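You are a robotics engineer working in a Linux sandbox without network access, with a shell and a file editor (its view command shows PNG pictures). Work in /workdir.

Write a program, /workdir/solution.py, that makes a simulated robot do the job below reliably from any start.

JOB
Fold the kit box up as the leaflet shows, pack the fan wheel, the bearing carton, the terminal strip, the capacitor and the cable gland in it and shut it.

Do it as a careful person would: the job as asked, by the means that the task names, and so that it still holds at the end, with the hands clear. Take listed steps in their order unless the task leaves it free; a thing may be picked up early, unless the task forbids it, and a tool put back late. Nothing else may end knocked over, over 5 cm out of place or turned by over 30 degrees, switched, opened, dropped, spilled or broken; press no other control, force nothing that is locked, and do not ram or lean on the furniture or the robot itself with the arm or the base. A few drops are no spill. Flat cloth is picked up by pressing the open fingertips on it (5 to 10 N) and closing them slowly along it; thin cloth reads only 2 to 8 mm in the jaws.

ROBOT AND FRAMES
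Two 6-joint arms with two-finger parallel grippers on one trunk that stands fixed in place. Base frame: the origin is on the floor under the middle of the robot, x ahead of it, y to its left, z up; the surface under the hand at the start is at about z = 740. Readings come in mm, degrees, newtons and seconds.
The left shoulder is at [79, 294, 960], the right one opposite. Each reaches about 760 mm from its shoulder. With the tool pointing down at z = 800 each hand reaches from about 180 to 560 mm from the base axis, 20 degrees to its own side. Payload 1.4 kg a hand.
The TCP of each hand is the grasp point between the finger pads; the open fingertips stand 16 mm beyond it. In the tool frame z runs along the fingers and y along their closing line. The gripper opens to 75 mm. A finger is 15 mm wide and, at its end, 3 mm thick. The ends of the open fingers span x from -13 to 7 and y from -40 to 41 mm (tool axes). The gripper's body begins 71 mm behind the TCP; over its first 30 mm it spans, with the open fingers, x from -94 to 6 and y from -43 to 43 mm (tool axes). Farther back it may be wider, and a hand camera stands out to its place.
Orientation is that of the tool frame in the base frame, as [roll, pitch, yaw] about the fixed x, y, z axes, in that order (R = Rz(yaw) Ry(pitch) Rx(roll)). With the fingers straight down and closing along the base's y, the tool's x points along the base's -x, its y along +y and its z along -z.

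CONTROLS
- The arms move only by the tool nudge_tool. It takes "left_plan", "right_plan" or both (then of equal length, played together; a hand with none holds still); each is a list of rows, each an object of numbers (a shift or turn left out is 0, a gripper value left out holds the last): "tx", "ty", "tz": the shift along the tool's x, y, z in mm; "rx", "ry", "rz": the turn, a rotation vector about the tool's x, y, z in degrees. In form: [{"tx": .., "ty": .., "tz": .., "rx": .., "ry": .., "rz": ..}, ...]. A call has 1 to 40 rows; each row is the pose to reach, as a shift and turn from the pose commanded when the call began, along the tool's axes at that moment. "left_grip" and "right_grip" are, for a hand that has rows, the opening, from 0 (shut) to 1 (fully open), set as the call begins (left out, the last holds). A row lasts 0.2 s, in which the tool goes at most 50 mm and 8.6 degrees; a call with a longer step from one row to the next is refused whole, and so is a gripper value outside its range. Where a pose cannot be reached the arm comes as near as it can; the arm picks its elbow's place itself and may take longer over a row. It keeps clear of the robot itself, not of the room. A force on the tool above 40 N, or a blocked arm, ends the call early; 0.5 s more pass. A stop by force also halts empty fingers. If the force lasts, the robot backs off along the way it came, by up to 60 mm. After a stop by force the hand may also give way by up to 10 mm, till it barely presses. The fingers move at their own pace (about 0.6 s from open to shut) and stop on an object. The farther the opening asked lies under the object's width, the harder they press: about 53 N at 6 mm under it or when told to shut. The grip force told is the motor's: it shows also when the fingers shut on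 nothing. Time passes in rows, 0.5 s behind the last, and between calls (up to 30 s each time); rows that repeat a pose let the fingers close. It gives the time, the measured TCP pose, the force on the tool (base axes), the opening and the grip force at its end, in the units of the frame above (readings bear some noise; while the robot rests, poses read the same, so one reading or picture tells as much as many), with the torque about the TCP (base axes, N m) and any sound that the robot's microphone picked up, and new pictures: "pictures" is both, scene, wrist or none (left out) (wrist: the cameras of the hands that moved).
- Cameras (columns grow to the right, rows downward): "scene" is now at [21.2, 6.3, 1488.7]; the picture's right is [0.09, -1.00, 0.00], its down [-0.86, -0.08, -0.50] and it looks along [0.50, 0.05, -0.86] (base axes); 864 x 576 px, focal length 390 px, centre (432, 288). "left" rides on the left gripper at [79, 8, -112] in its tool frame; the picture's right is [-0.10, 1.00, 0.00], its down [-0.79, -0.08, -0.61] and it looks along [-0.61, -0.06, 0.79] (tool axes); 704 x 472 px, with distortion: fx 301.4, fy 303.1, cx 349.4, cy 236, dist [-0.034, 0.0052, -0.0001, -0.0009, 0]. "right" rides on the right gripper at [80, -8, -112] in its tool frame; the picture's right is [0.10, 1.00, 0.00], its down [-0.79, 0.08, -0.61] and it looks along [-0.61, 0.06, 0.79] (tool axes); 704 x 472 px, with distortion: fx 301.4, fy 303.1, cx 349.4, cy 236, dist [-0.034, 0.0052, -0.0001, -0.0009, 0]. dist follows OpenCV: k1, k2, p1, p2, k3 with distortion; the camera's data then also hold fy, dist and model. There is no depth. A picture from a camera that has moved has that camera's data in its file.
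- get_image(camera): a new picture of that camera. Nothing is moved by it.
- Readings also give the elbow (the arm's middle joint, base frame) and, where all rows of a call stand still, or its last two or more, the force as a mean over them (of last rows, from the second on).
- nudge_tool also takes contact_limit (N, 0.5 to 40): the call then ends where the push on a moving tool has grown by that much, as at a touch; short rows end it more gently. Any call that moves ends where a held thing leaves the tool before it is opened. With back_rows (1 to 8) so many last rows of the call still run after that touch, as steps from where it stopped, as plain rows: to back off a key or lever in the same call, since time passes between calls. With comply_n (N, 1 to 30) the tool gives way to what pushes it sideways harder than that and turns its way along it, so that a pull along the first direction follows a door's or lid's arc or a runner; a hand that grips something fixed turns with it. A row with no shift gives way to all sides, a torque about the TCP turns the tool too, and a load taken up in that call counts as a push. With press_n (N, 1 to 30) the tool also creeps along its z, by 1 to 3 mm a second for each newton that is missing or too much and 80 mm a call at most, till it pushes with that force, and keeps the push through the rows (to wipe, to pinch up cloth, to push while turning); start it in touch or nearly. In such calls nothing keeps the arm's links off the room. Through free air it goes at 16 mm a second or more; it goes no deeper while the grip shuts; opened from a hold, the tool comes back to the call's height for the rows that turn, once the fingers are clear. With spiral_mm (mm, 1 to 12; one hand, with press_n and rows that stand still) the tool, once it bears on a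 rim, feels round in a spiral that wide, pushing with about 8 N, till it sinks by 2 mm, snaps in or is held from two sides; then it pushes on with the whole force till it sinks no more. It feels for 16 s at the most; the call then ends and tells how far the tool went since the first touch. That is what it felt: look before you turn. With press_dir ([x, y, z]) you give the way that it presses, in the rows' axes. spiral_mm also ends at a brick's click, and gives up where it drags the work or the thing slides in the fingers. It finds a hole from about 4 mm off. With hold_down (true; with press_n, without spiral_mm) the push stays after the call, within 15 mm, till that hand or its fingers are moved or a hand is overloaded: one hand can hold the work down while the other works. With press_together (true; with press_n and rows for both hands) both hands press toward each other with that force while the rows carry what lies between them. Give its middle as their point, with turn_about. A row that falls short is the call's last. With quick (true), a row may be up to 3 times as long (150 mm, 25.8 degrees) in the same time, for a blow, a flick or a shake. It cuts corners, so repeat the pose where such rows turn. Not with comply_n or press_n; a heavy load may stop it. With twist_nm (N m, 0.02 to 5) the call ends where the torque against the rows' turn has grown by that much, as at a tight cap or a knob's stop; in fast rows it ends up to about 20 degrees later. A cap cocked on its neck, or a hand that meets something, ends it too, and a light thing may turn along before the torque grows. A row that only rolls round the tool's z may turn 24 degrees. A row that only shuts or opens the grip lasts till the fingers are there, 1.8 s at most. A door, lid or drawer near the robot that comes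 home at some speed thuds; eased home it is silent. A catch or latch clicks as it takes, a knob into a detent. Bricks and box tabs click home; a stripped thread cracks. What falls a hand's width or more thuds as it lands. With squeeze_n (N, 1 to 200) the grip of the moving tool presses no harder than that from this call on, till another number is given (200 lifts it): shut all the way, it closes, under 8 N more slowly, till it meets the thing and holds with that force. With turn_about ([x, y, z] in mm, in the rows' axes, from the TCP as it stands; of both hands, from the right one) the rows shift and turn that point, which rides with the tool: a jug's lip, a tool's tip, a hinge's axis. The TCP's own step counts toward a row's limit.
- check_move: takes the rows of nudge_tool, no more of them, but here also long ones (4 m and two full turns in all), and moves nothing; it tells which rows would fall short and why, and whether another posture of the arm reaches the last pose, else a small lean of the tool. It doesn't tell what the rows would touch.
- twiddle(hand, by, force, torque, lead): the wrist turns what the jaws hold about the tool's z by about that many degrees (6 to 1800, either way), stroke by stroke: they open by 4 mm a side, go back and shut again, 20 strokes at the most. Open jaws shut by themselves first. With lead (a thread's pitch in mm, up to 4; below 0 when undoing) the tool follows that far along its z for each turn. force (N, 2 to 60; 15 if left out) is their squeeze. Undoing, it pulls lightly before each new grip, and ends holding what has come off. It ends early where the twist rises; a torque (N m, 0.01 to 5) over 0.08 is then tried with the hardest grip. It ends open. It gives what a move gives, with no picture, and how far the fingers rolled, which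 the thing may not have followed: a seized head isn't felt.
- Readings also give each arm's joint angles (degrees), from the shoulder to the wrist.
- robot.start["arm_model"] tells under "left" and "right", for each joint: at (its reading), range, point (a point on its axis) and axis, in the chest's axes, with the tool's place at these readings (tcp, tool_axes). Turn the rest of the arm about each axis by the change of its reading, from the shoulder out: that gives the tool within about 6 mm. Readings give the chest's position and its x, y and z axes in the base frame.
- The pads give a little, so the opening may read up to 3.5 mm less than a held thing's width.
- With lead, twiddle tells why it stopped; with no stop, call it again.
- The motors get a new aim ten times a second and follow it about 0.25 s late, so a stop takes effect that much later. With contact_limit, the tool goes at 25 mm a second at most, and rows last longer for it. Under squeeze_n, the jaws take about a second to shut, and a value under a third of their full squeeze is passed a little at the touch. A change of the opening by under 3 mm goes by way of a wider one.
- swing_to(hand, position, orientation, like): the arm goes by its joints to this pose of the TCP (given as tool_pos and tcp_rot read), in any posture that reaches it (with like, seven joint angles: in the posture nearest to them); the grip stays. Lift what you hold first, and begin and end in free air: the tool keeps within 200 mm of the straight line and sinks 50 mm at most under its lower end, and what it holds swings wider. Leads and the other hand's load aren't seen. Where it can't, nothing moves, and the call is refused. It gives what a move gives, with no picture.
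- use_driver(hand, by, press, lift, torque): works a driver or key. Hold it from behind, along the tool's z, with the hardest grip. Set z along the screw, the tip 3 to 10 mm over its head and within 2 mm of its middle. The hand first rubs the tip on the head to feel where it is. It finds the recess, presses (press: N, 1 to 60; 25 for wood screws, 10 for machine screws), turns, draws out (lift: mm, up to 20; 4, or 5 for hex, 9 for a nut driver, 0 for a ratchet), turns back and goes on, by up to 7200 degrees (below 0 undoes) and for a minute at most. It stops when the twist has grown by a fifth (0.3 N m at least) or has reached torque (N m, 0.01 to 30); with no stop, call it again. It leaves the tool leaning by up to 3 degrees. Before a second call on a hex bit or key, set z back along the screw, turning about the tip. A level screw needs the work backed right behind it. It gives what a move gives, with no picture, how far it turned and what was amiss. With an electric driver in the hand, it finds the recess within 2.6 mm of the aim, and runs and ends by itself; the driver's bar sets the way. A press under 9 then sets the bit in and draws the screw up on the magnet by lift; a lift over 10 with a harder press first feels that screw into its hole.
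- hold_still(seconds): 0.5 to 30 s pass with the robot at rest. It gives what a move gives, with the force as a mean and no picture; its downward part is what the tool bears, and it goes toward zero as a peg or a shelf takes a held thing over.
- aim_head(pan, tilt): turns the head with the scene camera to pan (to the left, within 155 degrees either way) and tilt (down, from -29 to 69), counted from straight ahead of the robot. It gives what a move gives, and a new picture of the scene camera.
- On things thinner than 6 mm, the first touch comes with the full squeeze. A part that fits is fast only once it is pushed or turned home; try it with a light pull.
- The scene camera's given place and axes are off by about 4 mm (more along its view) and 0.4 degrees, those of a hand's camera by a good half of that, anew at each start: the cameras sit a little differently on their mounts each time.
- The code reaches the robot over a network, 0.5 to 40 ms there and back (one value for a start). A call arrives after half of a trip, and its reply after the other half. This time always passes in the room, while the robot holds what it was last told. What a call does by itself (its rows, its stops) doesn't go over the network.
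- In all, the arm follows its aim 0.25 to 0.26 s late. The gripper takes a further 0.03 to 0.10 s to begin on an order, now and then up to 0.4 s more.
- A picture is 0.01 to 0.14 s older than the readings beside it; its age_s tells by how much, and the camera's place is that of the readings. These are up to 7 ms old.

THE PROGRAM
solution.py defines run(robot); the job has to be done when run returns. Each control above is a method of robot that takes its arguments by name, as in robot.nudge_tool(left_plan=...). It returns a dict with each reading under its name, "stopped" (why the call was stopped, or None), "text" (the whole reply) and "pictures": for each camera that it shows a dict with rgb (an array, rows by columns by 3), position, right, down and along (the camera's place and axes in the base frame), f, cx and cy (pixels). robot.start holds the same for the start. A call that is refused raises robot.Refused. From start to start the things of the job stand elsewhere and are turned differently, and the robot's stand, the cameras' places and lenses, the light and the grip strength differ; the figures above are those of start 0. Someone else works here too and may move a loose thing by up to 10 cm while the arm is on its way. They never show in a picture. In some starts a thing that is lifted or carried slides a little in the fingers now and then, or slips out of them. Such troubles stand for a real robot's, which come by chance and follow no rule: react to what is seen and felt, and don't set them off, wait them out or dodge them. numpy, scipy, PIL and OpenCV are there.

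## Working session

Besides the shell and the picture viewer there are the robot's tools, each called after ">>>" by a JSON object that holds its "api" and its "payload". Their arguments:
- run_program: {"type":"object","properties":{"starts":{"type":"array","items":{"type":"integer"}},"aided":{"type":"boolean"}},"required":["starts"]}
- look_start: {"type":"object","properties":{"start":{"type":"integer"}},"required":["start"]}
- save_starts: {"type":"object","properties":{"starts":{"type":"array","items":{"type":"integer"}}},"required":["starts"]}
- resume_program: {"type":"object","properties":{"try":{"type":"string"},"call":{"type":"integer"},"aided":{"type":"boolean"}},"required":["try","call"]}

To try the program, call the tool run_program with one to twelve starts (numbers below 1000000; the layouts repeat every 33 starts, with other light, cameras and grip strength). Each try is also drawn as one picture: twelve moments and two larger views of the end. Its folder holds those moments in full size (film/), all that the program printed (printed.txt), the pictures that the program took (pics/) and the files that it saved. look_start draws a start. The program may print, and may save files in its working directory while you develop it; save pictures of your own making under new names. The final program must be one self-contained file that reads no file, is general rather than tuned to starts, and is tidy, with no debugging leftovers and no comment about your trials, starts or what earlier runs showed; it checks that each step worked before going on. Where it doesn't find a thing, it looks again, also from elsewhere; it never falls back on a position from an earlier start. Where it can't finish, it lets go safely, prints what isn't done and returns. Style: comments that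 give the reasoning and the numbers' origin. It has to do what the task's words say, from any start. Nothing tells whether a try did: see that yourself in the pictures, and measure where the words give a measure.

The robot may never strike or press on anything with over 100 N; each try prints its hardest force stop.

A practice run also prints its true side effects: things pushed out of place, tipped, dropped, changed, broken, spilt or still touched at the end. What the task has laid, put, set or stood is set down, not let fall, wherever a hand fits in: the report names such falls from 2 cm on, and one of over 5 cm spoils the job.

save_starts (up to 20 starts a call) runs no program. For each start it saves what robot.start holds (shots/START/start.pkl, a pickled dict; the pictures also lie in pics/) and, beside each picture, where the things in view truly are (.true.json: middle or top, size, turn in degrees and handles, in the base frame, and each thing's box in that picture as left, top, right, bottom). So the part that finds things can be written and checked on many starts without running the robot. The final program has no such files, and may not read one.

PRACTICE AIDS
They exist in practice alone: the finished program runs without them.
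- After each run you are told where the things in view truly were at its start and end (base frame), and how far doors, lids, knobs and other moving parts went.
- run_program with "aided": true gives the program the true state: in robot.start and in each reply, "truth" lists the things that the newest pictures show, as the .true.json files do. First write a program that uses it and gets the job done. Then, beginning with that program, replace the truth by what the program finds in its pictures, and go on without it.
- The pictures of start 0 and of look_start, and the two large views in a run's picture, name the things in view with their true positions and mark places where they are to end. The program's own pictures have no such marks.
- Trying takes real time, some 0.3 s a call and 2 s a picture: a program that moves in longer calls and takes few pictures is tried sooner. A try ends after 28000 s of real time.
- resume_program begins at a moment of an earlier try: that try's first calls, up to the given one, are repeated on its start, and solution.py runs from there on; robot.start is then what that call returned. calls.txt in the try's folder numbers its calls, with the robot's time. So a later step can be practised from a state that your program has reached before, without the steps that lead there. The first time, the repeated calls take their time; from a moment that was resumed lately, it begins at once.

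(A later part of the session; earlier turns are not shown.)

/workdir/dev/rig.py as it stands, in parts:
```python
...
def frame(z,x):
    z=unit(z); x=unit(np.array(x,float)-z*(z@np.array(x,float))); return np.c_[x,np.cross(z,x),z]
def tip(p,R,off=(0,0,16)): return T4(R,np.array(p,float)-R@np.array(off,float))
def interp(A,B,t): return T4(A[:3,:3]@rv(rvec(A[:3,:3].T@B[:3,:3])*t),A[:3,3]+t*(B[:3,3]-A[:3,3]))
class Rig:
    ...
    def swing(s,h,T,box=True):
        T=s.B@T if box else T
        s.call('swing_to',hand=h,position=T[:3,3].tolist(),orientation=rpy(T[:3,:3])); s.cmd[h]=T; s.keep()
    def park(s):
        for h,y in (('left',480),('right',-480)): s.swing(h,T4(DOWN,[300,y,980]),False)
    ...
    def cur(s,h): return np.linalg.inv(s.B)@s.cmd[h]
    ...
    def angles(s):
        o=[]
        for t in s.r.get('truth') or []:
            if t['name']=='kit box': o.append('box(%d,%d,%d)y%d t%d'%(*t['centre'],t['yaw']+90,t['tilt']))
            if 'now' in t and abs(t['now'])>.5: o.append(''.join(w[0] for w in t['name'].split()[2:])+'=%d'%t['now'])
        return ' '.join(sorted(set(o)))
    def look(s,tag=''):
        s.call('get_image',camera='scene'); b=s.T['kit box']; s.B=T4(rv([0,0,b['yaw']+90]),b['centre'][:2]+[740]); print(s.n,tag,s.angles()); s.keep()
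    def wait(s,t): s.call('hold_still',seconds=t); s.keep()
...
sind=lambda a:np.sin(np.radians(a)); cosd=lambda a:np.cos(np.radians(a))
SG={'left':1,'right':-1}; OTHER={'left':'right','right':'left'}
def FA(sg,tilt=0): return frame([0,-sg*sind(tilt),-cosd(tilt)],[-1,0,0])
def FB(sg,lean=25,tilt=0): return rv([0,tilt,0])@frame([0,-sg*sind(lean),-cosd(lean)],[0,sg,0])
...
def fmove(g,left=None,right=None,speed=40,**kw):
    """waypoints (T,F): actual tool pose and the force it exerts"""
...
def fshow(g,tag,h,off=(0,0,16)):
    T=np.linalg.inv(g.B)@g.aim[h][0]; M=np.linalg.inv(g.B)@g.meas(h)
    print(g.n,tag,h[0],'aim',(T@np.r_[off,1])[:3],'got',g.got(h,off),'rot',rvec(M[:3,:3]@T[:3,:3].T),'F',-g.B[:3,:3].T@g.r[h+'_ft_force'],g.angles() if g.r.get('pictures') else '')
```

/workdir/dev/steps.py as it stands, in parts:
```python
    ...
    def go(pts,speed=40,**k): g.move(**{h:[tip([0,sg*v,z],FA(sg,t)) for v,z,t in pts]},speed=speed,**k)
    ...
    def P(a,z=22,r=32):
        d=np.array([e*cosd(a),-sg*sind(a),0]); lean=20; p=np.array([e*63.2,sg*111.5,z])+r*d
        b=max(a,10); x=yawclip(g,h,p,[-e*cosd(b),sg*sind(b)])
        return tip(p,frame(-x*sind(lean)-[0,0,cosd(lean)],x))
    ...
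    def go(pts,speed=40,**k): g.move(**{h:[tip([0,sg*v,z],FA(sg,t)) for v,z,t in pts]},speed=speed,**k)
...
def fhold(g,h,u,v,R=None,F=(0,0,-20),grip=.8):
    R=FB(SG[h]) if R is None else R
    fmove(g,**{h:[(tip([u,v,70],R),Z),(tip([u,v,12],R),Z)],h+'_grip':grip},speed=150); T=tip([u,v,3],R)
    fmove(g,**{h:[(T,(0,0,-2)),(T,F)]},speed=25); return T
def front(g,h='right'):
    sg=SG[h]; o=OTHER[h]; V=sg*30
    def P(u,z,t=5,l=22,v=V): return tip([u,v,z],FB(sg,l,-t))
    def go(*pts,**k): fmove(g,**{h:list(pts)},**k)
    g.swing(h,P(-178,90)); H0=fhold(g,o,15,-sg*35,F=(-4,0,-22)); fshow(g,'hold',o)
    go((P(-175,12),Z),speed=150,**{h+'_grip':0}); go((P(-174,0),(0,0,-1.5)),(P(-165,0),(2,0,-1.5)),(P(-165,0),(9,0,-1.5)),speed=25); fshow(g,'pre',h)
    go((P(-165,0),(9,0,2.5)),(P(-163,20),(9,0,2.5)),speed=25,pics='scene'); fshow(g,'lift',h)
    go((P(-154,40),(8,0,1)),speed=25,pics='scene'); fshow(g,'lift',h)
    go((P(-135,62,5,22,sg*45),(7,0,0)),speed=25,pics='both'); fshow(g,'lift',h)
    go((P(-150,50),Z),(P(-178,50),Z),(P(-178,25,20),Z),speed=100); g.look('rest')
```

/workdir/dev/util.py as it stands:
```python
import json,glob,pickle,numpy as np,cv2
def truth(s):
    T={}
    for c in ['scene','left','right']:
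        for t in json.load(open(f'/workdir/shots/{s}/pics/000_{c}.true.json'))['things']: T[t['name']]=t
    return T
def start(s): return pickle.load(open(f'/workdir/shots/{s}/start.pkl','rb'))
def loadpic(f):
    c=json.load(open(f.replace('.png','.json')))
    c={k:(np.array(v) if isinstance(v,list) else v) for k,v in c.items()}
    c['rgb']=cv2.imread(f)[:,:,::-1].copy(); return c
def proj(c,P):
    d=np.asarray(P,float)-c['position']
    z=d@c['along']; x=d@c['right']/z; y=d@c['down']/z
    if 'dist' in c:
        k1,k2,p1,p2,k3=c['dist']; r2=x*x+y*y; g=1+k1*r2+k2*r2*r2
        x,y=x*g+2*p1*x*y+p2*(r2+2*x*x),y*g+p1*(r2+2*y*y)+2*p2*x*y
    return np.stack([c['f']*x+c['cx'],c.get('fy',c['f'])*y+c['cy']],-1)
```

>>> {"api": "resume_program", "payload": {"try": "025_start3", "call": 114, "aided": true}}

```text
start 3: the program ran to its end; ended at 286 s after 12 calls; force stops 0; side effects: kit box is still touched; picture: runs/037_start3/film.png
truly, at the start (base frame, mm): kit box middle [462.0, 6.0, 741.0], turned -89.0 degrees; fan wheel middle [411.0, -340.0, 749.0], turned -49.0 degrees; kit box inside top [463.0, 6.0, 743.0], turned -89.0 degrees; bearing carton middle [491.0, 304.0, 748.0], turned -169.0 degrees; terminal strip middle [527.0, 231.0, 751.0], turned -17.0 degrees; capacitor middle [379.0, 235.0, 749.0], turned 110.0 degrees; cable gland middle [660.0, -314.0, 751.0], turned -69.0 degrees; kit box right front ear middle [372.0, -129.0, 741.0], turned to -0.0 degrees (shut 90.0, open 0.0); kit box inner wall middle [321.0, 4.0, 741.0], turned to -0.0 degrees (shut 90.0, open 0.0); kit box wall top middle [347.0, 4.0, 741.0], turned to -0.0 degrees (shut 90.0, open 0.0); kit box front wall middle [372.0, 5.0, 741.0], turned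 to -0.0 degrees (shut 90.0, open 0.0); kit box right side middle [464.0, -128.0, 741.0], turned to 0.0 degrees (shut 90.0, open 0.0); kit box right back ear middle [553.0, -126.0, 741.0], turned to 0.0 degrees (shut 90.0, open 0.0); kit box left front ear middle [368.0, 139.0, 741.0], turned to -0.0 degrees (shut 90.0, open 0.0); kit box back wall middle [551.0, 8.0, 741.0], turned to -0.0 degrees (shut 90.0, open 0.0); kit box left side middle [459.0, 140.0, 741.0], turned to 0.0 degrees (shut 90.0, open 0.0)
truly, at the end (base frame, mm): kit box middle [449.0, 9.0, 741.0], turned -90.0 degrees; fan wheel middle [411.0, -340.0, 749.0], turned -49.0 degrees; kit box inside top [451.0, 9.0, 743.0], turned -90.0 degrees; bearing carton middle [491.0, 304.0, 748.0], turned -169.0 degrees; terminal strip middle [527.0, 231.0, 751.0], turned -17.0 degrees; capacitor middle [325.0, 315.0, 749.0], turned 119.0 degrees; cable gland middle [660.0, -314.0, 751.0], turned -69.0 degrees; kit box left back ear middle [514.0, 96.0, 765.0], turned to 87.0 degrees (shut 90.0, open 0.0); kit box inner wall middle [309.0, 8.0, 742.0], turned to 0.9 degrees (shut 90.0, open 0.0); kit box left side middle [449.0, 121.0, 764.0], turned to 86.9 degrees (shut 90.0, open 0.0); kit box wall top middle [334.0, 8.0, 742.0], turned to 0.7 degrees (shut 90.0, open 0.0); kit box back wall middle [539.0, 9.0, 741.0], turned to 0.1 degrees (shut 90.0, open 0.0); kit box left front ear middle [377.0, 94.0, 765.0], turned to 73.0 degrees (shut 90.0, open 0.0); kit box front wall middle [360.0, 8.0, 741.0], turned to 0.0 degrees (shut 90.0, open 0.0); kit box right front ear middle [380.0, -76.0, 765.0], turned to 76.7 degrees (shut 90.0, open 0.0); kit box right back ear middle [513.0, -78.0, 765.0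], turned to 90.0 degrees (shut 90.0, open 0.0)
truly, parts that move: kit box right front ear turns from 90 (shut) to 0 (open) degrees: -0 at the start, -0 to 76.7 on the way, 76.7 at the end; kit box inner wall turns from 90 (shut) to 0 (open) degrees: -0 at the start, -0 to 0.9 on the way, 0.9 at the end; kit box wall top turns from 90 (shut) to 0 (open) degrees: -0 at the start, -0 to 0.7 on the way, 0.7 at the end; kit box front wall turns from 90 (shut) to 0 (open) degrees: -0 at the start, -0 to -0 on the way, 0 at the end; kit box right side turns from 90 (shut) to 0 (open) degrees: 0 at the start, 0 to 87.7 on the way, 87.7 at the end; kit box right back ear turns from 90 (shut) to 0 (open) degrees: 0 at the start, 0 to 90 on the way, 90 at the end; kit box left front ear turns from 90 (shut) to 0 (open) degrees: -0 at the start, -0 to 73 on the way, 73 at the end; kit box back wall turns from 90 (shut) to 0 (open) degrees: -0 at the start, -0 to 0.1 on the way, 0.1 at the end
116  box(449,9,741)y0 t0 lbe=87 lfe=73 ls=86 rbe=90 rfe=76 rs=87
119 hold l aim [15. 35.  3.] got [ 6.8 39.9 -0. ] rot [1.1 2.  0.3] F [ -4.    0.6 -22. ] 
121 pre r aim [-165.  -30.   -0.] got [-158.7  -30.5    4.6] rot [-0.2 -1.4 -0.9] F [ 8.5  1.4 -4.7] 
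122 lift r aim [-163.  -30.   20.] got [-147.4  -27.9   25.2] rot [ 0.3 -3.4 -1.1] F [1.5 1.1 1.3] box(449,9,741)y0 t0 iw=0 lbe=87 lfe=73 ls=86 rbe=90 rfe=76 rs=87 wt=0
123 lift r aim [-154.  -30.   40.] got [-98.  -14.9  62.3] rot [  3.5 -12.1  -2.6] F [-0.8 -0.7  0.1] box(449,9,741)y0 t0 iw=0 lbe=87 lfe=73 ls=86 rbe=90 rfe=76 rs=87 wt=0
124 lift r aim [-135.  -45.   62.] got [-86.  -35.   78.5] rot [  2.2 -10.5  -1.9] F [ 0.1  0.2 -0.1] box(449,9,741)y0 t0 iw=0 lbe=87 lfe=73 ls=86 rfe=76 rs=87 wt=0
126 rest box(449,9,741)y0 t0 iw=0 lbe=87 lfe=73 ls=86 rbe=90 rfe=76 wt=0
```

```bash
cd /workdir; python3 - <<'E'
s=open('dev/rig.py').read()
s=s.replace("+'=%d'%t['now'])","+('=%.0f' if abs(t['now'])>9 else '=%.1f')%t['now'])").replace("if 'now' in t and abs(t['now'])>.5:","if 'now' in t and abs(t['now'])>.15 and not any(w in t['name'] for w in getattr(s,'mute',())):")
open('dev/rig.py','w').write(s)
s=open('dev/steps.py').read()
s=s[:s.index("    go((P(-175,12),Z)")]+'''    g.mute=('ear','side')
    for t,top in ((0,14),(12,60)):
        go((P(-175,12,t),Z),speed=150,**{h+'_grip':0}); go((P(-174,1,t),(0,0,-1.5)),(P(-165,1,t),(2,0,-1.5)),(P(-164,1,t),(8.5,0,-1)),speed=25); fshow(g,'pre',h)
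        go((P(-164,top*0+14,t),(8.5,0,2)),speed=25,pics='scene'); fshow(g,'lift',h)
        if top>20:
            go((P(-158,30,t),(7,0,2)),speed=25,pics='scene'); fshow(g,'lift',h)
            go((P(-150,45,t),(6,0,1)),speed=25,pics='scene'); fshow(g,'lift',h)
            go((P(-132,62,t,22,sg*45),(5,0,1)),speed=25,pics='both'); fshow(g,'lift',h)
        go((P(-160,top,t),Z),(P(-178,top,t),Z),speed=100); g.look('rest')
'''
open('dev/steps.py','w').write(s)
E
```

```text
(no output)
```

>>> {"api": "resume_program", "payload": {"try": "025_start3", "call": 114, "aided": true}}

```text
start 3: the program ran to its end; ended at 291 s after 18 calls; force stops 0; side effects: kit box is still touched; picture: runs/038_start3/film.png
truly, at the start (base frame, mm): kit box middle [462.0, 6.0, 741.0], turned -89.0 degrees; fan wheel middle [411.0, -340.0, 749.0], turned -49.0 degrees; kit box inside top [463.0, 6.0, 743.0], turned -89.0 degrees; bearing carton middle [491.0, 304.0, 748.0], turned -169.0 degrees; terminal strip middle [527.0, 231.0, 751.0], turned -17.0 degrees; capacitor middle [379.0, 235.0, 749.0], turned 110.0 degrees; cable gland middle [660.0, -314.0, 751.0], turned -69.0 degrees; kit box right front ear middle [372.0, -129.0, 741.0], turned to -0.0 degrees (shut 90.0, open 0.0); kit box inner wall middle [321.0, 4.0, 741.0], turned to -0.0 degrees (shut 90.0, open 0.0); kit box wall top middle [347.0, 4.0, 741.0], turned to -0.0 degrees (shut 90.0, open 0.0); kit box front wall middle [372.0, 5.0, 741.0], turned to -0.0 degrees (shut 90.0, open 0.0); kit box right side middle [464.0, -128.0, 741.0], turned to 0.0 degrees (shut 90.0, open 0.0); kit box right back ear middle [553.0, -126.0, 741.0], turned to 0.0 degrees (shut 90.0, open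 0.0); kit box left front ear middle [368.0, 139.0, 741.0], turned to -0.0 degrees (shut 90.0, open 0.0); kit box back wall middle [551.0, 8.0, 741.0], turned to -0.0 degrees (shut 90.0, open 0.0); kit box left side middle [459.0, 140.0, 741.0], turned to 0.0 degrees (shut 90.0, open 0.0)
truly, at the end (base frame, mm): kit box middle [449.0, 9.0, 741.0], turned -90.0 degrees; fan wheel middle [411.0, -340.0, 749.0], turned -49.0 degrees; kit box inside top [451.0, 9.0, 743.0], turned -90.0 degrees; bearing carton middle [491.0, 304.0, 748.0], turned -169.0 degrees; terminal strip middle [527.0, 231.0, 751.0], turned -17.0 degrees; capacitor middle [325.0, 315.0, 749.0], turned 119.0 degrees; cable gland middle [660.0, -314.0, 751.0], turned -69.0 degrees; kit box left back ear middle [513.0, 96.0, 765.0], turned to 87.0 degrees (shut 90.0, open 0.0); kit box left side middle [449.0, 121.0, 764.0], turned to 86.9 degrees (shut 90.0, open 0.0); kit box back wall middle [538.0, 9.0, 741.0], turned to 0.1 degrees (shut 90.0, open 0.0); kit box inner wall middle [309.0, 8.0, 742.0], turned to 0.0 degrees (shut 90.0, open 0.0); kit box left front ear middle [377.0, 94.0, 765.0], turned to 72.9 degrees (shut 90.0, open 0.0); kit box wall top middle [334.0, 8.0, 742.0], turned to 0.1 degrees (shut 90.0, open 0.0); kit box front wall middle [360.0, 8.0, 742.0], turned to 0.3 degrees (shut 90.0, open 0.0); kit box right front ear middle [380.0, -76.0, 765.0], turned to 76.7 degrees (shut 90.0, open 0.0); kit box right back ear middle [513.0, -78.0, 765.0], turned to 90.0 degrees (shut 90.0, open 0.0)
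truly, parts that move: kit box right front ear turns from 90 (shut) to 0 (open) degrees: -0 at the start, -0 to 76.7 on the way, 76.7 at the end; kit box inner wall turns from 90 (shut) to 0 (open) degrees: -0 at the start, -0 to -0 on the way, 0 at the end; kit box wall top turns from 90 (shut) to 0 (open) degrees: -0 at the start, -0 to 0.1 on the way, 0.1 at the end; kit box front wall turns from 90 (shut) to 0 (open) degrees: -0 at the start, -0 to 0.6 on the way, 0.3 at the end; kit box right side turns from 90 (shut) to 0 (open) degrees: 0 at the start, 0 to 87.7 on the way, 87.7 at the end; kit box right back ear turns from 90 (shut) to 0 (open) degrees: 0 at the start, 0 to 90 on the way, 90 at the end; kit box left front ear turns from 90 (shut) to 0 (open) degrees: -0 at the start, -0 to 73 on the way, 72.9 at the end; kit box back wall turns from 90 (shut) to 0 (open) degrees: -0 at the start, -0 to 0.1 on the way, 0.1 at the end
116  box(449,9,741)y0 t0 lbe=87 lfe=73 ls=87 rbe=90 rfe=77 rs=88
119 hold l aim [15. 35.  3.] got [ 7.4 40.6 -0.1] rot [1.4 1.9 0.5] F [ -4.9  -0.8 -21.4] 
121 pre r aim [-164.  -30.    1.] got [-158.6  -30.7    5.6] rot [-0.1 -1.2 -0.8] F [ 8.2  0.  -1.7] 
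122 lift r aim [-164.  -30.   14.] got [-104.8   -8.    39.2] rot [  4.3 -12.   -2.5] F [-1.4 -1.4  1. ] box(449,9,741)y0 t0 fw=0.6
124 rest box(449,9,741)y0 t0 fw=0.6
126 pre r aim [-164.  -30.    1.] got [-159.2  -31.3    7.2] rot [ 0.  -1.4 -0.8] F [ 7.3  0.2 -0.9] 
127 lift r aim [-164.  -30.   14.] got [-108.   -10.    46.5] rot [  4.4 -11.8  -3.3] F [0.2 0.1 0.9] box(449,9,741)y0 t0 fw=0.3
128 lift r aim [-158.  -30.   30.] got [-109.3  -15.5   56.7] rot [  3.5 -10.6  -2.7] F [-0.3 -1.1  0.4] box(449,9,741)y0 t0 fw=0.3
129 lift r aim [-150.  -30.   45.] got [-109.5  -19.4   63.9] rot [ 2.6 -8.8 -2.4] F [0.2 0.5 0.6] box(449,9,741)y0 t0 fw=0.3
130 lift r aim [-132.  -45.   62.] got [-97.7 -35.8  79.4] rot [ 2.2 -7.7 -1.7] F [0.5 1.2 0.9] box(449,9,741)y0 t0 fw=0.3
132 rest box(449,9,741)y0 t0 fw=0.3
```

```bash
cd /workdir; python3 - <<'E'
s=open('dev/steps.py').read()
s=s.replace("go((P(-174,1,t),(0,0,-1.5)),(P(-165,1,t),(2,0,-1.5)),(P(-164,1,t),(8.5,0,-1)),speed=25); fshow(g,'pre',h)","go((P(-172,1,t),(0,0,-2)),speed=25); fshow(g,'down',h); go((P(-165,1,t),(3,0,-2)),(P(-164,1,t),(8.5,0,-5)),speed=25); fshow(g,'pre',h)")
s=s.replace("go((P(-164,top*0+14,t),(8.5,0,2)),speed=25,pics='scene'); fshow(g,'lift',h)","for z in (6,12,18): go((P(-164,z,t),(8.5,0,1)),speed=25,pics='scene'); fshow(g,'lift',h)")
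open('dev/steps.py','w').write(s)
E
```

```text
(no output)
```

>>> {"api": "resume_program", "payload": {"try": "025_start3", "call": 114, "aided": true}}

```text
start 3: the program ran to its end; ended at 296 s after 24 calls; force stops 0; side effects: kit box is still touched; picture: runs/039_start3/film.png
truly, at the start (base frame, mm): kit box middle [462.0, 6.0, 741.0], turned -89.0 degrees; fan wheel middle [411.0, -340.0, 749.0], turned -49.0 degrees; kit box inside top [463.0, 6.0, 743.0], turned -89.0 degrees; bearing carton middle [491.0, 304.0, 748.0], turned -169.0 degrees; terminal strip middle [527.0, 231.0, 751.0], turned -17.0 degrees; capacitor middle [379.0, 235.0, 749.0], turned 110.0 degrees; cable gland middle [660.0, -314.0, 751.0], turned -69.0 degrees; kit box right front ear middle [372.0, -129.0, 741.0], turned to -0.0 degrees (shut 90.0, open 0.0); kit box inner wall middle [321.0, 4.0, 741.0], turned to -0.0 degrees (shut 90.0, open 0.0); kit box wall top middle [347.0, 4.0, 741.0], turned to -0.0 degrees (shut 90.0, open 0.0); kit box front wall middle [372.0, 5.0, 741.0], turned to -0.0 degrees (shut 90.0, open 0.0); kit box right side middle [464.0, -128.0, 741.0], turned to 0.0 degrees (shut 90.0, open 0.0); kit box right back ear middle [553.0, -126.0, 741.0], turned to 0.0 degrees (shut 90.0, open 0.0); kit box left front ear middle [368.0, 139.0, 741.0], turned to -0.0 degrees (shut 90.0, open 0.0); kit box back wall middle [551.0, 8.0, 741.0], turned to -0.0 degrees (shut 90.0, open 0.0); kit box left side middle [459.0, 140.0, 741.0], turned to 0.0 degrees (shut 90.0, open 0.0)
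truly, at the end (base frame, mm): kit box middle [449.0, 9.0, 741.0], turned -90.0 degrees; fan wheel middle [411.0, -340.0, 749.0], turned -49.0 degrees; kit box inside top [451.0, 9.0, 743.0], turned -90.0 degrees; bearing carton middle [491.0, 304.0, 748.0], turned -169.0 degrees; terminal strip middle [527.0, 231.0, 751.0], turned -17.0 degrees; capacitor middle [325.0, 315.0, 749.0], turned 119.0 degrees; cable gland middle [660.0, -314.0, 751.0], turned -69.0 degrees; kit box left back ear middle [513.0, 98.0, 767.0], turned to 87.0 degrees (shut 90.0, open 0.0); kit box left side middle [449.0, 123.0, 764.0], turned to 82.9 degrees (shut 90.0, open 0.0); kit box inner wall middle [309.0, 8.0, 752.0], turned to -0.0 degrees (shut 90.0, open 0.0); kit box back wall middle [538.0, 9.0, 741.0], turned to 0.1 degrees (shut 90.0, open 0.0); kit box wall top middle [335.0, 8.0, 749.0], turned to -0.3 degrees (shut 90.0, open 0.0); kit box left front ear middle [377.0, 95.0, 767.0], turned to 73.1 degrees (shut 90.0, open 0.0); kit box front wall middle [360.0, 8.0, 745.0], turned to 8.6 degrees (shut 90.0, open 0.0); kit box right front ear middle [380.0, -78.0, 766.0], turned to 76.7 degrees (shut 90.0, open 0.0); kit box right back ear middle [513.0, -79.0, 766.0], turned to 90.0 degrees (shut 90.0, open 0.0)
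truly, parts that move: kit box right front ear turns from 90 (shut) to 0 (open) degrees: -0 at the start, -0 to 77.2 on the way, 76.7 at the end; kit box inner wall turns from 90 (shut) to 0 (open) degrees: -0 at the start, -0 to 10.6 on the way, -0 at the end; kit box wall top turns from 90 (shut) to 0 (open) degrees: -0 at the start, -0.3 to 11.9 on the way, -0.3 at the end; kit box front wall turns from 90 (shut) to 0 (open) degrees: -0 at the start, -0 to 31 on the way, 8.6 at the end; kit box right side turns from 90 (shut) to 0 (open) degrees: 0 at the start, 0 to 87.7 on the way, 87.7 at the end; kit box right back ear turns from 90 (shut) to 0 (open) degrees: 0 at the start, 0 to 90 on the way, 90 at the end; kit box left front ear turns from 90 (shut) to 0 (open) degrees: -0 at the start, -0 to 74.1 on the way, 73.1 at the end; kit box back wall turns from 90 (shut) to 0 (open) degrees: -0 at the start, -0 to 0.1 on the way, 0.1 at the end
116  box(449,9,741)y0 t0 lbe=87 lfe=73 ls=87 rbe=90 rfe=77 rs=88
119 hold l aim [15. 35.  3.] got [ 7.4 40.3  0. ] rot [0.9 1.9 0.6] F [ -4.8   0.2 -22.4] 
121 down r aim [-172.  -30.    1.] got [-176.1  -32.7    3.4] rot [-0.9  0.5 -0. ] F [ 0.8  1.7 -3.7] 
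122 pre r aim [-164.  -30.    1.] got [-159.3  -32.6    3.4] rot [-0.6 -1.4 -0.7] F [ 8.7  1.1 -8.7] 
123 lift r aim [-164.  -30.    6.] got [-159.   -32.     5.1] rot [-0.4 -1.1 -0.7] F [6.8 0.  1.3] box(449,9,741)y0 t0 fw=0.4
124 lift r aim [-164.  -30.   12.] got [-158.6  -32.1    9.6] rot [-0.4 -1.2 -0.8] F [7.  0.9 0.6] box(449,9,741)y0 t0 fw=2.0 iw=1.0 wt=1.2
125 lift r aim [-164.  -30.   18.] got [-157.7  -32.2   16.3] rot [-0.3 -1.4 -0.9] F [ 7.2  1.9 -0.1] box(449,9,741)y0 t0 fw=4.7 iw=2.4 wt=2.9
127 rest box(449,9,741)y0 t0 fw=0.3 iw=1.1 wt=1.0
129 down r aim [-172.  -30.    1.] got [-176.2  -33.6    3.7] rot [-0.5  0.6 -0. ] F [ 1.4  1.5 -6.1] 
130 pre r aim [-164.  -30.    1.] got [-159.8  -33.6    4.3] rot [-0.5 -1.2 -0.9] F [ 9.3  0.2 -7.3] 
131 lift r aim [-164.  -30.    6.] got [-159.   -32.8    5.6] rot [-0.5 -1.1 -1.1] F [7.6 2.  0.5] box(449,9,741)y0 t0 fw=0.5 iw=1.0 wt=0.9
132 lift r aim [-164.  -30.   12.] got [-158.7  -32.9   11.1] rot [-0.6 -1.1 -1.1] F [6.6 2.1 0.5] box(449,9,741)y0 t0 fw=3.5 iw=1.1 wt=1.5
133 lift r aim [-164.  -30.   18.] got [-157.8  -33.    18.1] rot [-0.4 -1.2 -1.1] F [7.2 1.5 1.2] box(449,9,741)y0 t0 fw=5.7 iw=2.8 wt=3.4
134 lift r aim [-158.  -30.   30.] got [-155.3  -33.2   29.9] rot [-0.6 -1.1 -0.7] F [7.7 1.6 0.1] box(449,9,741)y0 t0 fw=10 iw=6.0 wt=6.9
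135 lift r aim [-150.  -30.   45.] got [-150.   -33.5   42.4] rot [-0.6 -0.2 -0.7] F [6.7 2.1 0.4] box(449,9,741)y0 t0 fw=15 iw=9 wt=10
136 lift r aim [-132.  -45.   62.] got [-134.1  -34.6   65.9] rot [1.8 0.2 0.5] F [ 6.4 -1.8 -0.7] box(449,9,741)y0 t0 fw=31 iw=11 wt=12
138 rest box(449,9,741)y0 t0 fw=8.6 wt=-0.3
```

```bash
cd /workdir; cat >> dev/steps.py <<'E'
def chain(b,f,s=28,w=2.5):
    d=lambda a:np.array([-cosd(a),0,sind(a)]); a=b+2*f; n=np.array([sind(a),0,cosd(a)])
    return np.array([-66.5,0,1.5])+45.1*d(b)+6.9*d(b+f)+s*d(a)-w*n,n
def roll(g,h='right'):
    sg=SG[h]; o=OTHER[h]; V=sg*55; g.mute=('back',)
    def P(u,z,gap=0): return tip([u-gap/2,V,z],FB(sg,22))
    def go(*pts,**k): fmove(g,**{h:list(pts)},**k)
    fmove(g,**{o:[(np.linalg.inv(g.B)@g.aim[o][0],Z),(tip([15,-sg*35,40],FB(-sg)),Z)]}); fhold(g,o,30,-sg*60,F=(-2,0,-22),grip=.5)
    go((P(-176,20),Z),(P(-176,4),Z),speed=100); go((P(-168,4),(2,0,0)),(P(-157,25),(5,0,2)),pics='scene'); fshow(g,'B',h)
    go((P(-137,50),(5,0,1.5)),(P(-100,70),(5,0,0)),pics='scene'); fshow(g,'D',h)
    p,n=chain(90,10); go((P(p[0],p[2]),6*n),pics='scene'); fshow(g,'E',h)
    G=40; go((P(p[0],p[2],G),6*n),**{h+'_grip':G/75},speed=100); off=(0,-(G/2+1.5),16)
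    for f,F in ((22,8),(34,9),(45,10),(55,11),(65,11),(75,11)):
        p,n=chain(90,f); a=min(90+2*f,200); n=np.array([sind(a),0,cosd(a)]); go((P(p[0]-1.5,p[2],G),F*n),pics='both' if f in(45,75) else 'scene'); fshow(g,'f%d'%f,h,off)
E
cat > solution.py <<'E'
import sys; sys.path.insert(0,'/workdir/dev')
from steps import *
def run(robot):
    g=Rig(robot,('039',138))
    roll(g)
E
```

```text
(no output)
```

>>> {"api": "resume_program", "payload": {"try": "039_start3", "call": 138, "aided": true}}

```text
start 3: the program ran to its end; ended at 318 s after 14 calls; force stops 0; side effects: kit box is still touched; kit box inner is still touched; picture: runs/040_start3/film.png
truly, at the start (base frame, mm): kit box middle [462.0, 6.0, 741.0], turned -89.0 degrees; fan wheel middle [411.0, -340.0, 749.0], turned -49.0 degrees; kit box inside top [463.0, 6.0, 743.0], turned -89.0 degrees; bearing carton middle [491.0, 304.0, 748.0], turned -169.0 degrees; terminal strip middle [527.0, 231.0, 751.0], turned -17.0 degrees; capacitor middle [379.0, 235.0, 749.0], turned 110.0 degrees; cable gland middle [660.0, -314.0, 751.0], turned -69.0 degrees; kit box right front ear middle [372.0, -129.0, 741.0], turned to -0.0 degrees (shut 90.0, open 0.0); kit box inner wall middle [321.0, 4.0, 741.0], turned to -0.0 degrees (shut 90.0, open 0.0); kit box wall top middle [347.0, 4.0, 741.0], turned to -0.0 degrees (shut 90.0, open 0.0); kit box front wall middle [372.0, 5.0, 741.0], turned to -0.0 degrees (shut 90.0, open 0.0); kit box right side middle [464.0, -128.0, 741.0], turned to 0.0 degrees (shut 90.0, open 0.0); kit box right back ear middle [553.0, -126.0, 741.0], turned to 0.0 degrees (shut 90.0, open 0.0); kit box left front ear middle [368.0, 139.0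, 741.0], turned to -0.0 degrees (shut 90.0, open 0.0); kit box back wall middle [551.0, 8.0, 741.0], turned to -0.0 degrees (shut 90.0, open 0.0); kit box left side middle [459.0, 140.0, 741.0], turned to 0.0 degrees (shut 90.0, open 0.0)
truly, at the end (base frame, mm): kit box middle [453.0, 8.0, 741.0], turned -88.0 degrees; fan wheel middle [411.0, -340.0, 749.0], turned -49.0 degrees; kit box inside top [454.0, 8.0, 743.0], turned -88.0 degrees; bearing carton middle [491.0, 304.0, 748.0], turned -169.0 degrees; terminal strip middle [527.0, 231.0, 751.0], turned -17.0 degrees; capacitor middle [325.0, 315.0, 749.0], turned 119.0 degrees; cable gland middle [660.0, -314.0, 751.0], turned -69.0 degrees; kit box left back ear middle [517.0, 103.0, 770.0], turned to 79.3 degrees (shut 90.0, open 0.0); kit box right front ear middle [393.0, -83.0, 769.0], turned to 90.8 degrees (shut 90.0, open 0.0); kit box left side middle [448.0, 125.0, 763.0], turned to 74.3 degrees (shut 90.0, open 0.0); kit box back wall middle [542.0, 11.0, 742.0], turned to 0.2 degrees (shut 90.0, open 0.0); kit box left front ear middle [387.0, 95.0, 771.0], turned to 91.2 degrees (shut 90.0, open 0.0); kit box front wall middle [386.0, 5.0, 764.0], turned to 89.9 degrees (shut 90.0, open 0.0); kit box wall top middle [387.0, 5.0, 790.0], turned to 11.4 degrees (shut 90.0, open 0.0); kit box inner wall middle [393.0, 5.0, 815.0], turned to 3.7 degrees (shut 90.0, open 0.0); kit box right side middle [457.0, -109.0, 764.0], turned to 78.2 degrees (shut 90.0, open 0.0)
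truly, parts that move: kit box right front ear turns from 90 (shut) to 0 (open) degrees: -0 at the start, -0 to 129.9 on the way, 90.8 at the end; kit box inner wall turns from 90 (shut) to 0 (open) degrees: -0 at the start, -0 to 12.2 on the way, 3.7 at the end; kit box wall top turns from 90 (shut) to 0 (open) degrees: -0 at the start, -0.3 to 22.5 on the way, 11.4 at the end; kit box front wall turns from 90 (shut) to 0 (open) degrees: -0 at the start, -0 to 96.1 on the way, 89.9 at the end; kit box right side turns from 90 (shut) to 0 (open) degrees: 0 at the start, 0 to 87.7 on the way, 78.2 at the end; kit box right back ear turns from 90 (shut) to 0 (open) degrees: 0 at the start, 0 to 90 on the way, 90 at the end; kit box left front ear turns from 90 (shut) to 0 (open) degrees: -0 at the start, -0 to 116.8 on the way, 91.2 at the end; kit box back wall turns from 90 (shut) to 0 (open) degrees: -0 at the start, -0 to 0.2 on the way, 0.2 at the end
143 B r aim [-157.  -55.   25.] got [-157.1  -56.    25.9] rot [-0.3 -0.4 -0.4] F [4.3 2.4 0.9] box(450,8,741)y1 t0 fw=17 iw=1.8 lfe=73 ls=83 rfe=77 wt=2.3
144 D r aim [-100.  -55.   70.] got [-96.8 -55.3  83. ] rot [ 1.  -1.  -0.9] F [ 4.5  2.2 -3.6] box(451,8,741)y1 t0 fw=58 iw=12 lfe=80 ls=77 rfe=82 rs=81 wt=13
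145 E r aim [-58.1 -55.   80.6] got [-49.8 -51.9  80.9] rot [ 0.7 -2.2 -0.3] F [ 4.2 -0.3 -1.3] box(451,8,741)y1 t0 fw=93 iw=7.6 lfe=103 ls=76 rfe=107 rs=80 wt=10
147 f22 r aim [-46.3 -55.   74.9] got [-37.6 -52.8  78.1] rot [ 0.2 -2.6 -0.2] F [ 5.6  0.7 -4.1] box(453,8,741)y2 t0 fw=95 iw=12 lfe=114 ls=76 rfe=126 rs=79 wt=18
148 f34 r aim [-37.6 -55.   65.1] got [-44.8 -56.9  64.3] rot [-1.   0.9  0.3] F [ 3.8  0.1 -8.7] box(453,8,741)y2 t0 fw=96 iw=10 lfe=117 ls=74 rfe=130 rs=78 wt=22
149 f45 r aim [-33.6 -55.   54. ] got [-65.7 -69.5  30.5] rot [-3.8  6.6  0.1] F [ 0.  -1.6 -2.5] box(453,8,741)y2 t0 fw=92 iw=8.3 lfe=97 ls=74 rfe=99 rs=78 wt=18
150 f55 r aim [-33.7 -55.   43.3] got [-90.6 -81.8  11.7] rot [-6.1 11.6  0.3] F [ 1.7  1.  -0.6] box(453,8,741)y2 t0 fw=90 iw=4.4 lfe=92 ls=74 rfe=91 rs=78 wt=12
151 f65 r aim [-37.2 -55.   33.4] got [-93.2 -81.6   3.1] rot [-6.  11.4  0.4] F [ 1.3  0.3 -1.9] box(453,8,741)y2 t0 fw=91 iw=4.0 lfe=92 ls=74 rfe=92 rs=78 wt=12
152 f75 r aim [-43.7 -55.   25.4] got [-94.3 -80.7   2. ] rot [-5.6 10.7  0.5] F [-0.2  0.2 -7.5] box(453,8,741)y2 t0 fw=90 iw=3.7 lfe=91 ls=74 rfe=91 rs=78 wt=11
```

```bash
cd /workdir; cp dev/steps.py dev/steps_old.py; cat > dev/steps.py <<'E'
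from rig import *
Z=(0,0,0)
def shifted(T,d): T=T.copy(); T[:3,3]+=d; return T
def aim(g,h): 
    a=getattr(g,'aim',{}).get(h); return np.linalg.inv(g.B)@a[0] if a and np.allclose(a[2],g.cmd[h]) else g.cur(h)
def rise(g,h,z=85):
    T=aim(g,h); fmove(g,**{h:[(T,Z)]},speed=60); fmove(g,**{h:[(shifted(T,[0,0,z-(T@[0,0,16,1])[2]]),Z)]},speed=150)
def yawclip(g,h,p,x,lim=100):
    P=(g.B@np.r_[p,1])[:2]; x=g.B[:2,:2]@np.array(x)[:2]
    d=np.degrees(np.arctan2(SG[h]*300-P[1],60-P[0])); a=(np.degrees(np.arctan2(x[1],x[0]))-d+180)%360-180
    a=d+np.clip(a,-lim,lim); return np.r_[g.B[:2,:2].T@[cosd(a),sind(a)],0]
def fhold(g,h,u,v,R=None,F=(0,0,-20),grip=.8):
    R=FB(SG[h]) if R is None else R
    fmove(g,**{h:[(tip([u,v,80],R),Z),(tip([u,v,12],R),Z)],h+'_grip':grip},speed=150); T=tip([u,v,3],R)
    fmove(g,**{h:[(T,(0,0,-2)),(T,F)]},speed=25); return T
def side(g,h):
    sg=SG[h]; o=OTHER[h]
    def W(v,z,t,fh=0,fz=0): return (tip([0,sg*v,z],FA(sg,t)),(0,-sg*fh,fz))
    def A(a,r,t,fh,fz,w=3): return W(111.5+r*cosd(a)+w*sind(a),1.5+r*sind(a)-w*cosd(a),t,fh,fz)
    def go(*pts,**k): fmove(g,**{h:list(pts)},**k)
    go(W(170,85,0),speed=200,**{h+'_grip':0}); fhold(g,o,0,-sg*30,F=(0,sg*3,-22))
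    go(W(170,12,3),speed=150); go(W(168,0,3,0,-2),W(159,0,3,3,-2),W(158,0,3,9.5,-5),speed=25); fshow(g,'pre',h)
    go(W(158,6,3,9.5,1.5),W(157,12,3,9.5,1.5),W(153,22,3,9.5,-.5),W(146,32,3,9,-2.5),speed=25,pics='scene'); fshow(g,'lift',h)
    go(W(150,30,3),W(170,30,3),W(170,10,15),speed=100); g.look('rest')
    go(W(168,1,15,0,-1),W(160,1,15,3,-1),W(156,8,15,7,1.5),W(145,22,15,6.5,0),W(132,29,15,5,0),A(90,31,15,5,0),speed=40,pics='scene'); fshow(g,'90',h)
    go(*[A(a,31,15,f*sind(a),f*cosd(a)) for a,f in ((105,5.5),(120,6),(132,7),(142,10))],pics='scene'); fshow(g,'over',h); g.wait(15)
    go(*[A(a,31,15,f*sind(a),f*cosd(a)) for a,f in ((120,3),(100,1))],W(135,35,15),W(135,85,5),speed=80); g.look('side')
def ear(g,h,e,top=140,t=5):
    sg=SG[h]
    def P(a,f=0,z=22,r=32):
        d=np.array([e*cosd(a),-sg*sind(a),0]); lean=20; p=np.array([e*63.2,sg*111.5,z])+r*d
        b=max(a,10); x=yawclip(g,h,p,[-e*cosd(b),sg*sind(b)])
        return tip(p,frame(-x*sind(lean)-[0,0,cosd(lean)],x)),f*np.array([-e*sind(a+10),-sg*cosd(a+10),0])
    def go(*pts,**k): fmove(g,**{h:list(pts)},**k)
    g.swing(h,P(-60,0,85)[0]); go(P(-60),speed=120,**{h+'_grip':0})
    go(*[P(a,np.interp(a,[-30,10],[0,2.3])) for a in np.linspace(-60,top,20)[1:]],speed=60,pics='scene'); fshow(g,'over',h); g.wait(t)
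    go(*[P(a,np.interp(a,[100,top],[0,2.3])) for a in np.linspace(top,55,9)[1:]],P(55,0,85),speed=80); g.look('ear')
def upright(g,h,t=5):
    sg=SG[h]
    def W(v,z,fh=0): return (tip([0,sg*v,z],FA(sg,10)),(0,-sg*fh,0))
    g.swing(h,W(140,85)[0]); fmove(g,**{h:[W(140,32)]},speed=150); fmove(g,**{h:[W(115,32,1),W(114,32,4)]},pics='scene'); fshow(g,'upright',h); g.wait(t)
    fmove(g,**{h:[W(140,32),W(140,85)]},speed=120); g.look('upright')
def front(g,h='right'):
    sg=SG[h]; o=OTHER[h]; V=sg*30
    def W(u,z,t,fh=0,fz=0,v=V): return tip([u,v,z],FB(sg,22,-t)),(fh,0,fz)
    def go(*pts,**k): fmove(g,**{h:list(pts)},**k)
    g.swing(h,W(-178,90,0)[0]); H0=fhold(g,o,15,-sg*35,F=(-4,0,-22))
    for t,top in ((0,18),(12,60)):
        go(W(-175,12,t),speed=150,**{h+'_grip':0}); go(W(-172,1,t,0,-2),W(-165,1,t,3,-2),W(-164,1,t,8.5,-5),speed=25); fshow(g,'pre',h)
        go(W(-164,6,t,8.5,1),W(-164,18,t,8.5,1),speed=25,pics='scene'); fshow(g,'lift',h)
        if top>20: go(W(-158,30,t,7,2),W(-150,45,t,6,1),W(-128,66,t,5,1,sg*45),speed=25,pics='scene'); fshow(g,'lift',h)
        go(W(-160,top,t),W(-178,top,t),speed=100); g.look('rest')
E
cat > solution.py <<'E'
import sys; sys.path.insert(0,'/workdir/dev')
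from steps import *
def run(robot):
    g=Rig(robot); g.park(); g.look('start')
    h='right'; g.swing(h,tip([0,0,80],FB(-1))); T=fhold(g,h,0,0,F=(0,0,-6)); fmove(g,right=[(T,(-3,0,-6)),(shifted(T,[-22,-6,0]),(-3,0,-6))]); rise(g,h); g.swing(h,tip([0,-175,100],FA(-1))); g.look()
    g.swing('left',tip([0,60,100],FB(1)))
    side(g,'right'); rise(g,'left'); g.swing('left',tip([0,175,100],FA(1))); g.swing('right',tip([0,-60,100],FB(-1)))
    side(g,'left')
    for h in ('left','right'):
        o=OTHER[h]; sg=SG[h]; rise(g,o)
        if h=='right': g.swing(h,tip([0,sg*175,100],FA(sg))); g.swing(o,tip([0,-sg*60,100],FB(-sg)))
        fhold(g,o,0,-sg*55); ear(g,h,1); ear(g,h,-1); upright(g,h)
    rise(g,'left'); front(g)
E
```

```text
(no output)
```

>>> {"api": "run_program", "payload": {"starts": [3], "aided": true}}

```text
start 3: the program ran to its end; ended at 252 s after 104 calls; force stops 0; side effects: kit box is still touched; picture: runs/041_start3/film.png
truly, at the start (base frame, mm): kit box middle [462.0, 6.0, 741.0], turned -89.0 degrees; fan wheel middle [411.0, -340.0, 749.0], turned -49.0 degrees; kit box inside top [463.0, 6.0, 743.0], turned -89.0 degrees; bearing carton middle [491.0, 304.0, 748.0], turned -169.0 degrees; terminal strip middle [527.0, 231.0, 751.0], turned -17.0 degrees; capacitor middle [379.0, 235.0, 749.0], turned 110.0 degrees; cable gland middle [660.0, -314.0, 751.0], turned -69.0 degrees; kit box right front ear middle [372.0, -129.0, 741.0], turned to -0.0 degrees (shut 90.0, open 0.0); kit box inner wall middle [321.0, 4.0, 741.0], turned to -0.0 degrees (shut 90.0, open 0.0); kit box wall top middle [347.0, 4.0, 741.0], turned to -0.0 degrees (shut 90.0, open 0.0); kit box front wall middle [372.0, 5.0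, 741.0], turned to -0.0 degrees (shut 90.0, open 0.0); kit box right side middle [464.0, -128.0, 741.0], turned to 0.0 degrees (shut 90.0, open 0.0); kit box right back ear middle [553.0, -126.0, 741.0], turned to 0.0 degrees (shut 90.0, open 0.0); kit box left front ear middle [368.0, 139.0, 741.0], turned to -0.0 degrees (shut 90.0, open 0.0); kit box back wall middle [551.0, 8.0, 741.0], turned to -0.0 degrees (shut 90.0, open 0.0); kit box left side middle [459.0, 140.0, 741.0], turned to 0.0 degrees (shut 90.0, open 0.0)
truly, at the end (base frame, mm): kit box middle [448.0, -5.0, 741.0], turned -89.0 degrees; fan wheel middle [411.0, -340.0, 749.0], turned -49.0 degrees; kit box inside top [450.0, -5.0, 743.0], turned -89.0 degrees; bearing carton middle [491.0, 304.0, 748.0], turned -169.0 degrees; terminal strip middle [527.0, 231.0, 751.0], turned -17.0 degrees; capacitor middle [379.0, 235.0, 749.0], turned 110.0 degrees; cable gland middle [660.0, -314.0, 751.0], turned -69.0 degrees; kit box inner wall middle [310.0, -8.0, 757.0], turned to 0.1 degrees (shut 90.0, open 0.0); kit box back wall middle [538.0, -3.0, 742.0], turned to 0.1 degrees (shut 90.0, open 0.0); kit box left side middle [446.0, 129.0, 741.0], turned to 0.1 degrees (shut 90.0, open 0.0); kit box wall top middle [334.0, -7.0, 751.0], turned to -0.2 degrees (shut 90.0, open 0.0); kit box left back ear middle [534.0, 131.0, 742.0], turned to 0.1 degrees (shut 90.0, open 0.0); kit box front wall middle [360.0, -7.0, 746.0], turned to 11.8 degrees (shut 90.0, open 0.0); kit box left front ear middle [354.0, 127.0, 742.0], turned to 0.0 degrees (shut 90.0, open 0.0); kit box right front ear middle [360.0, -141.0, 742.0], turned to 0.0 degrees (shut 90.0, open 0.0); kit box lid middle [622.0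, -1.0, 742.0], turned to -0.1 degrees (shut 90.0, open 0.0)
truly, parts that move: kit box right front ear turns from 90 (shut) to 0 (open) degrees: -0 at the start, -0 to -0 on the way, 0 at the end; kit box inner wall turns from 90 (shut) to 0 (open) degrees: -0 at the start, -0 to 10.6 on the way, 0.1 at the end; kit box wall top turns from 90 (shut) to 0 (open) degrees: -0 at the start, -0.2 to 11.9 on the way, -0.2 at the end; kit box front wall turns from 90 (shut) to 0 (open) degrees: -0 at the start, -0 to 36.6 on the way, 11.8 at the end; kit box right side turns from 90 (shut) to 0 (open) degrees: 0 at the start, 0 to 0.4 on the way, 0.4 at the end; kit box right back ear turns from 90 (shut) to 0 (open) degrees: 0 at the start, 0 to 0.2 on the way, 0.2 at the end; kit box left front ear turns from 90 (shut) to 0 (open) degrees: -0 at the start, -0 to -0 on the way, 0 at the end; kit box back wall turns from 90 (shut) to 0 (open) degrees: -0 at the start, -0 to 0.1 on the way, 0.1 at the end
[  -0.  -114.5   32.5] got [  1.1 -87.6  41.3] rot [ 5.5 -0.8  0.8] F [ 1.1 -0.5  0.6] box(449,3,741)y1 t0
22 over r aim [ -0.  -88.9  22.9] got [ -4.8 -66.5  11. ] rot [3.6 0.1 1.2] F [-0.2 -0.7  0.1] box(449,3,741)y1 t0
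25 side box(449,3,741)y1 t0
34 pre l aim [ -0. 158.  -0.] got [  0.2 152.1   0.1] rot [-1.5 -0.1 -0. ] F [-1.9 -9.1 -4.3] 
35 lift l aim [ -0. 146.  32.] got [ 2.6 98.7 32.9] rot [-8.6 -1.3 -1.1] F [-1.1  0.1  0.1] box(449,3,741)y1 t0 rs=0.2
37 rest box(449,3,741)y1 t0 rs=0.2
38 90 l aim [ -0.  114.5  32.5] got [ 3.  87.9 41.6] rot [-5.5 -1.1 -0.7] F [ 0.9 -0.  -0.5] box(449,3,741)y1 t0 rs=0.3
39 over l aim [-0.  88.9 22.9] got [-4.  67.2 10.9] rot [-3.5  0.  -1.2] F [-1.4 -0.6  0.3] box(449,3,741)y1 t0 rs=0.3
42 side box(449,3,741)y1 t0 rs=0.3
49 over l aim [38.7 90.9 22. ] got [ 24.  104.9  14.5] rot [3.1 3.5 1. ] F [-1.2  0.6  1. ] box(449,3,741)y1 t0 rs=0.3
52 ear box(449,3,741)y1 t0 rs=0.3
55 over l aim [-38.7  90.9  22. ] got [-33.8 101.   21.1] rot [ 2.1 -0.9  0.4] F [ 0.1 -0.2 -0.6] box(449,3,741)y1 t0 rs=0.3
58 ear box(449,3,741)y1 t0 rs=0.3
61 upright l aim [ -0. 114.  32.] got [ 3.1 93.3 38.7] rot [-4.3 -1.  -0.3] F [-1.8  1.   0.3] box(449,3,741)y1 t0 rs=0.4
64 upright box(449,3,741)y1 t0 rs=0.4
73 over r aim [ 38.7 -90.9  22. ] got [  24.2 -104.3   14.2] rot [-3.1  3.5 -0.9] F [-0.7 -1.2  0.3] box(448,-5,741)y1 t0 rbe=0.2 rs=0.4
76 ear box(448,-5,741)y1 t0 rbe=0.2 rs=0.4
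79 over r aim [-38.7 -90.9  22. ] got [ -34.1 -101.    20.1] rot [-2.  -0.9 -0.5] F [0.6 0.4 0. ] box(448,-5,741)y1 t0 rbe=0.2 rs=0.4
82 ear box(448,-5,741)y1 t0 rs=0.4
85 upright r aim [  -0. -114.   32.] got [  2.6 -94.1  36.4] rot [ 4.  -0.8  0.1] F [-0.7 -0.4  0.1] box(448,-5,741)y1 t0 rbe=0.2 rs=0.4
88 upright box(448,-5,741)y1 t0 rbe=0.2 rs=0.4
95 pre r aim [-164.  -30.    1.] got [-159.3  -32.     3.6] rot [-0.6 -1.3 -0.8] F [ 7.9  0.9 -5.1] 
96 lift r aim [-164.  -30.   18.] got [-157.6  -31.7   16.7] rot [-0.4 -1.2 -0.8] F [7.2 1.5 0.2] box(448,-5,741)y1 t0 fw=4.7 iw=2.6 wt=3.0
98 rest box(448,-5,741)y1 t0 fw=0.2 iw=1.1 wt=1.0
100 pre r aim [-164.  -30.    1.] got [-159.3  -33.2    4. ] rot [-0.5 -1.2 -0.9] F [ 9.6  1.2 -6.8] 
101 lift r aim [-164.  -30.   18.] got [-157.4  -32.8   18.4] rot [-0.3 -1.5 -1. ] F [ 7.1  1.2 -0.7] box(448,-5,741)y1 t0 fw=6.0 iw=3.2 wt=3.8
102 lift r aim [-128.  -45.   66.] got [-127.6  -34.3   72. ] rot [ 2.1 -0.8  0.9] F [ 5.6 -0.4 -2. ] box(448,-5,741)y1 t0 fw=37 iw=11 wt=12
104 rest box(448,-5,741)y1 t0 fw=12 wt=-0.2
```

```bash
cd /workdir; head -24 runs/041_start3/printed.txt
```

```text
3 start box(462,6,741)y1 t0
11  box(449,3,741)y1 t0
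17 pre r aim [  -0. -158.   -0.] got [   0.2 -151.7    0.2] rot [ 1.8 -0.1  0.1] F [ 0.2  8.3 -5.1] 
18 lift r aim [  -0. -146.   32.] got [ -2.2 -97.4  29. ] rot [ 7.9 -0.3  1.8] F [-0.4 -0.8 -0.2] box(449,3,741)y1 t0
20 rest box(449,3,741)y1 t0
21 90 r aim [  -0.  -114.5   32.5] got [  1.1 -87.6  41.3] rot [ 5.5 -0.8  0.8] F [ 1.1 -0.5  0.6] box(449,3,741)y1 t0
22 over r aim [ -0.  -88.9  22.9] got [ -4.8 -66.5  11. ] rot [3.6 0.1 1.2] F [-0.2 -0.7  0.1] box(449,3,741)y1 t0
25 side box(449,3,741)y1 t0
34 pre l aim [ -0. 158.  -0.] got [  0.2 152.1   0.1] rot [-1.5 -0.1 -0. ] F [-1.9 -9.1 -4.3] 
35 lift l aim [ -0. 146.  32.] got [ 2.6 98.7 32.9] rot [-8.6 -1.3 -1.1] F [-1.1  0.1  0.1] box(449,3,741)y1 t0 rs=0.2
37 rest box(449,3,741)y1 t0 rs=0.2
38 90 l aim [ -0.  114.5  32.5] got [ 3.  87.9 41.6] rot [-5.5 -1.1 -0.7] F [ 0.9 -0.  -0.5] box(449,3,741)y1 t0 rs=0.3
39 over l aim [-0.  88.9 22.9] got [-4.  67.2 10.9] rot [-3.5  0.  -1.2] F [-1.4 -0.6  0.3] box(449,3,741)y1 t0 rs=0.3
42 side box(449,3,741)y1 t0 rs=0.3
49 over l aim [38.7 90.9 22. ] got [ 24.  104.9  14.5] rot [3.1 3.5 1. ] F [-1.2  0.6  1. ] box(449,3,741)y1 t0 rs=0.3
52 ear box(449,3,741)y1 t0 rs=0.3
55 over l aim [-38.7  90.9  22. ] got [-33.8 101.   21.1] rot [ 2.1 -0.9  0.4] F [ 0.1 -0.2 -0.6] box(449,3,741)y1 t0 rs=0.3
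58 ear box(449,3,741)y1 t0 rs=0.3
61 upright l aim [ -0. 114.  32.] got [ 3.1 93.3 38.7] rot [-4.3 -1.  -0.3] F [-1.8  1.   0.3] box(449,3,741)y1 t0 rs=0.4
64 upright box(449,3,741)y1 t0 rs=0.4
73 over r aim [ 38.7 -90.9  22. ] got [  24.2 -104.3   14.2] rot [-3.1  3.5 -0.9] F [-0.7 -1.2  0.3] box(448,-5,741)y1 t0 rbe=0.2 rs=0.4
76 ear box(448,-5,741)y1 t0 rbe=0.2 rs=0.4
79 over r aim [-38.7 -90.9  22. ] got [ -34.1 -101.    20.1] rot [-2.  -0.9 -0.5] F [0.6 0.4 0. ] box(448,-5,741)y1 t0 rbe=0.2 rs=0.4
82 ear box(448,-5,741)y1 t0 rs=0.4
```

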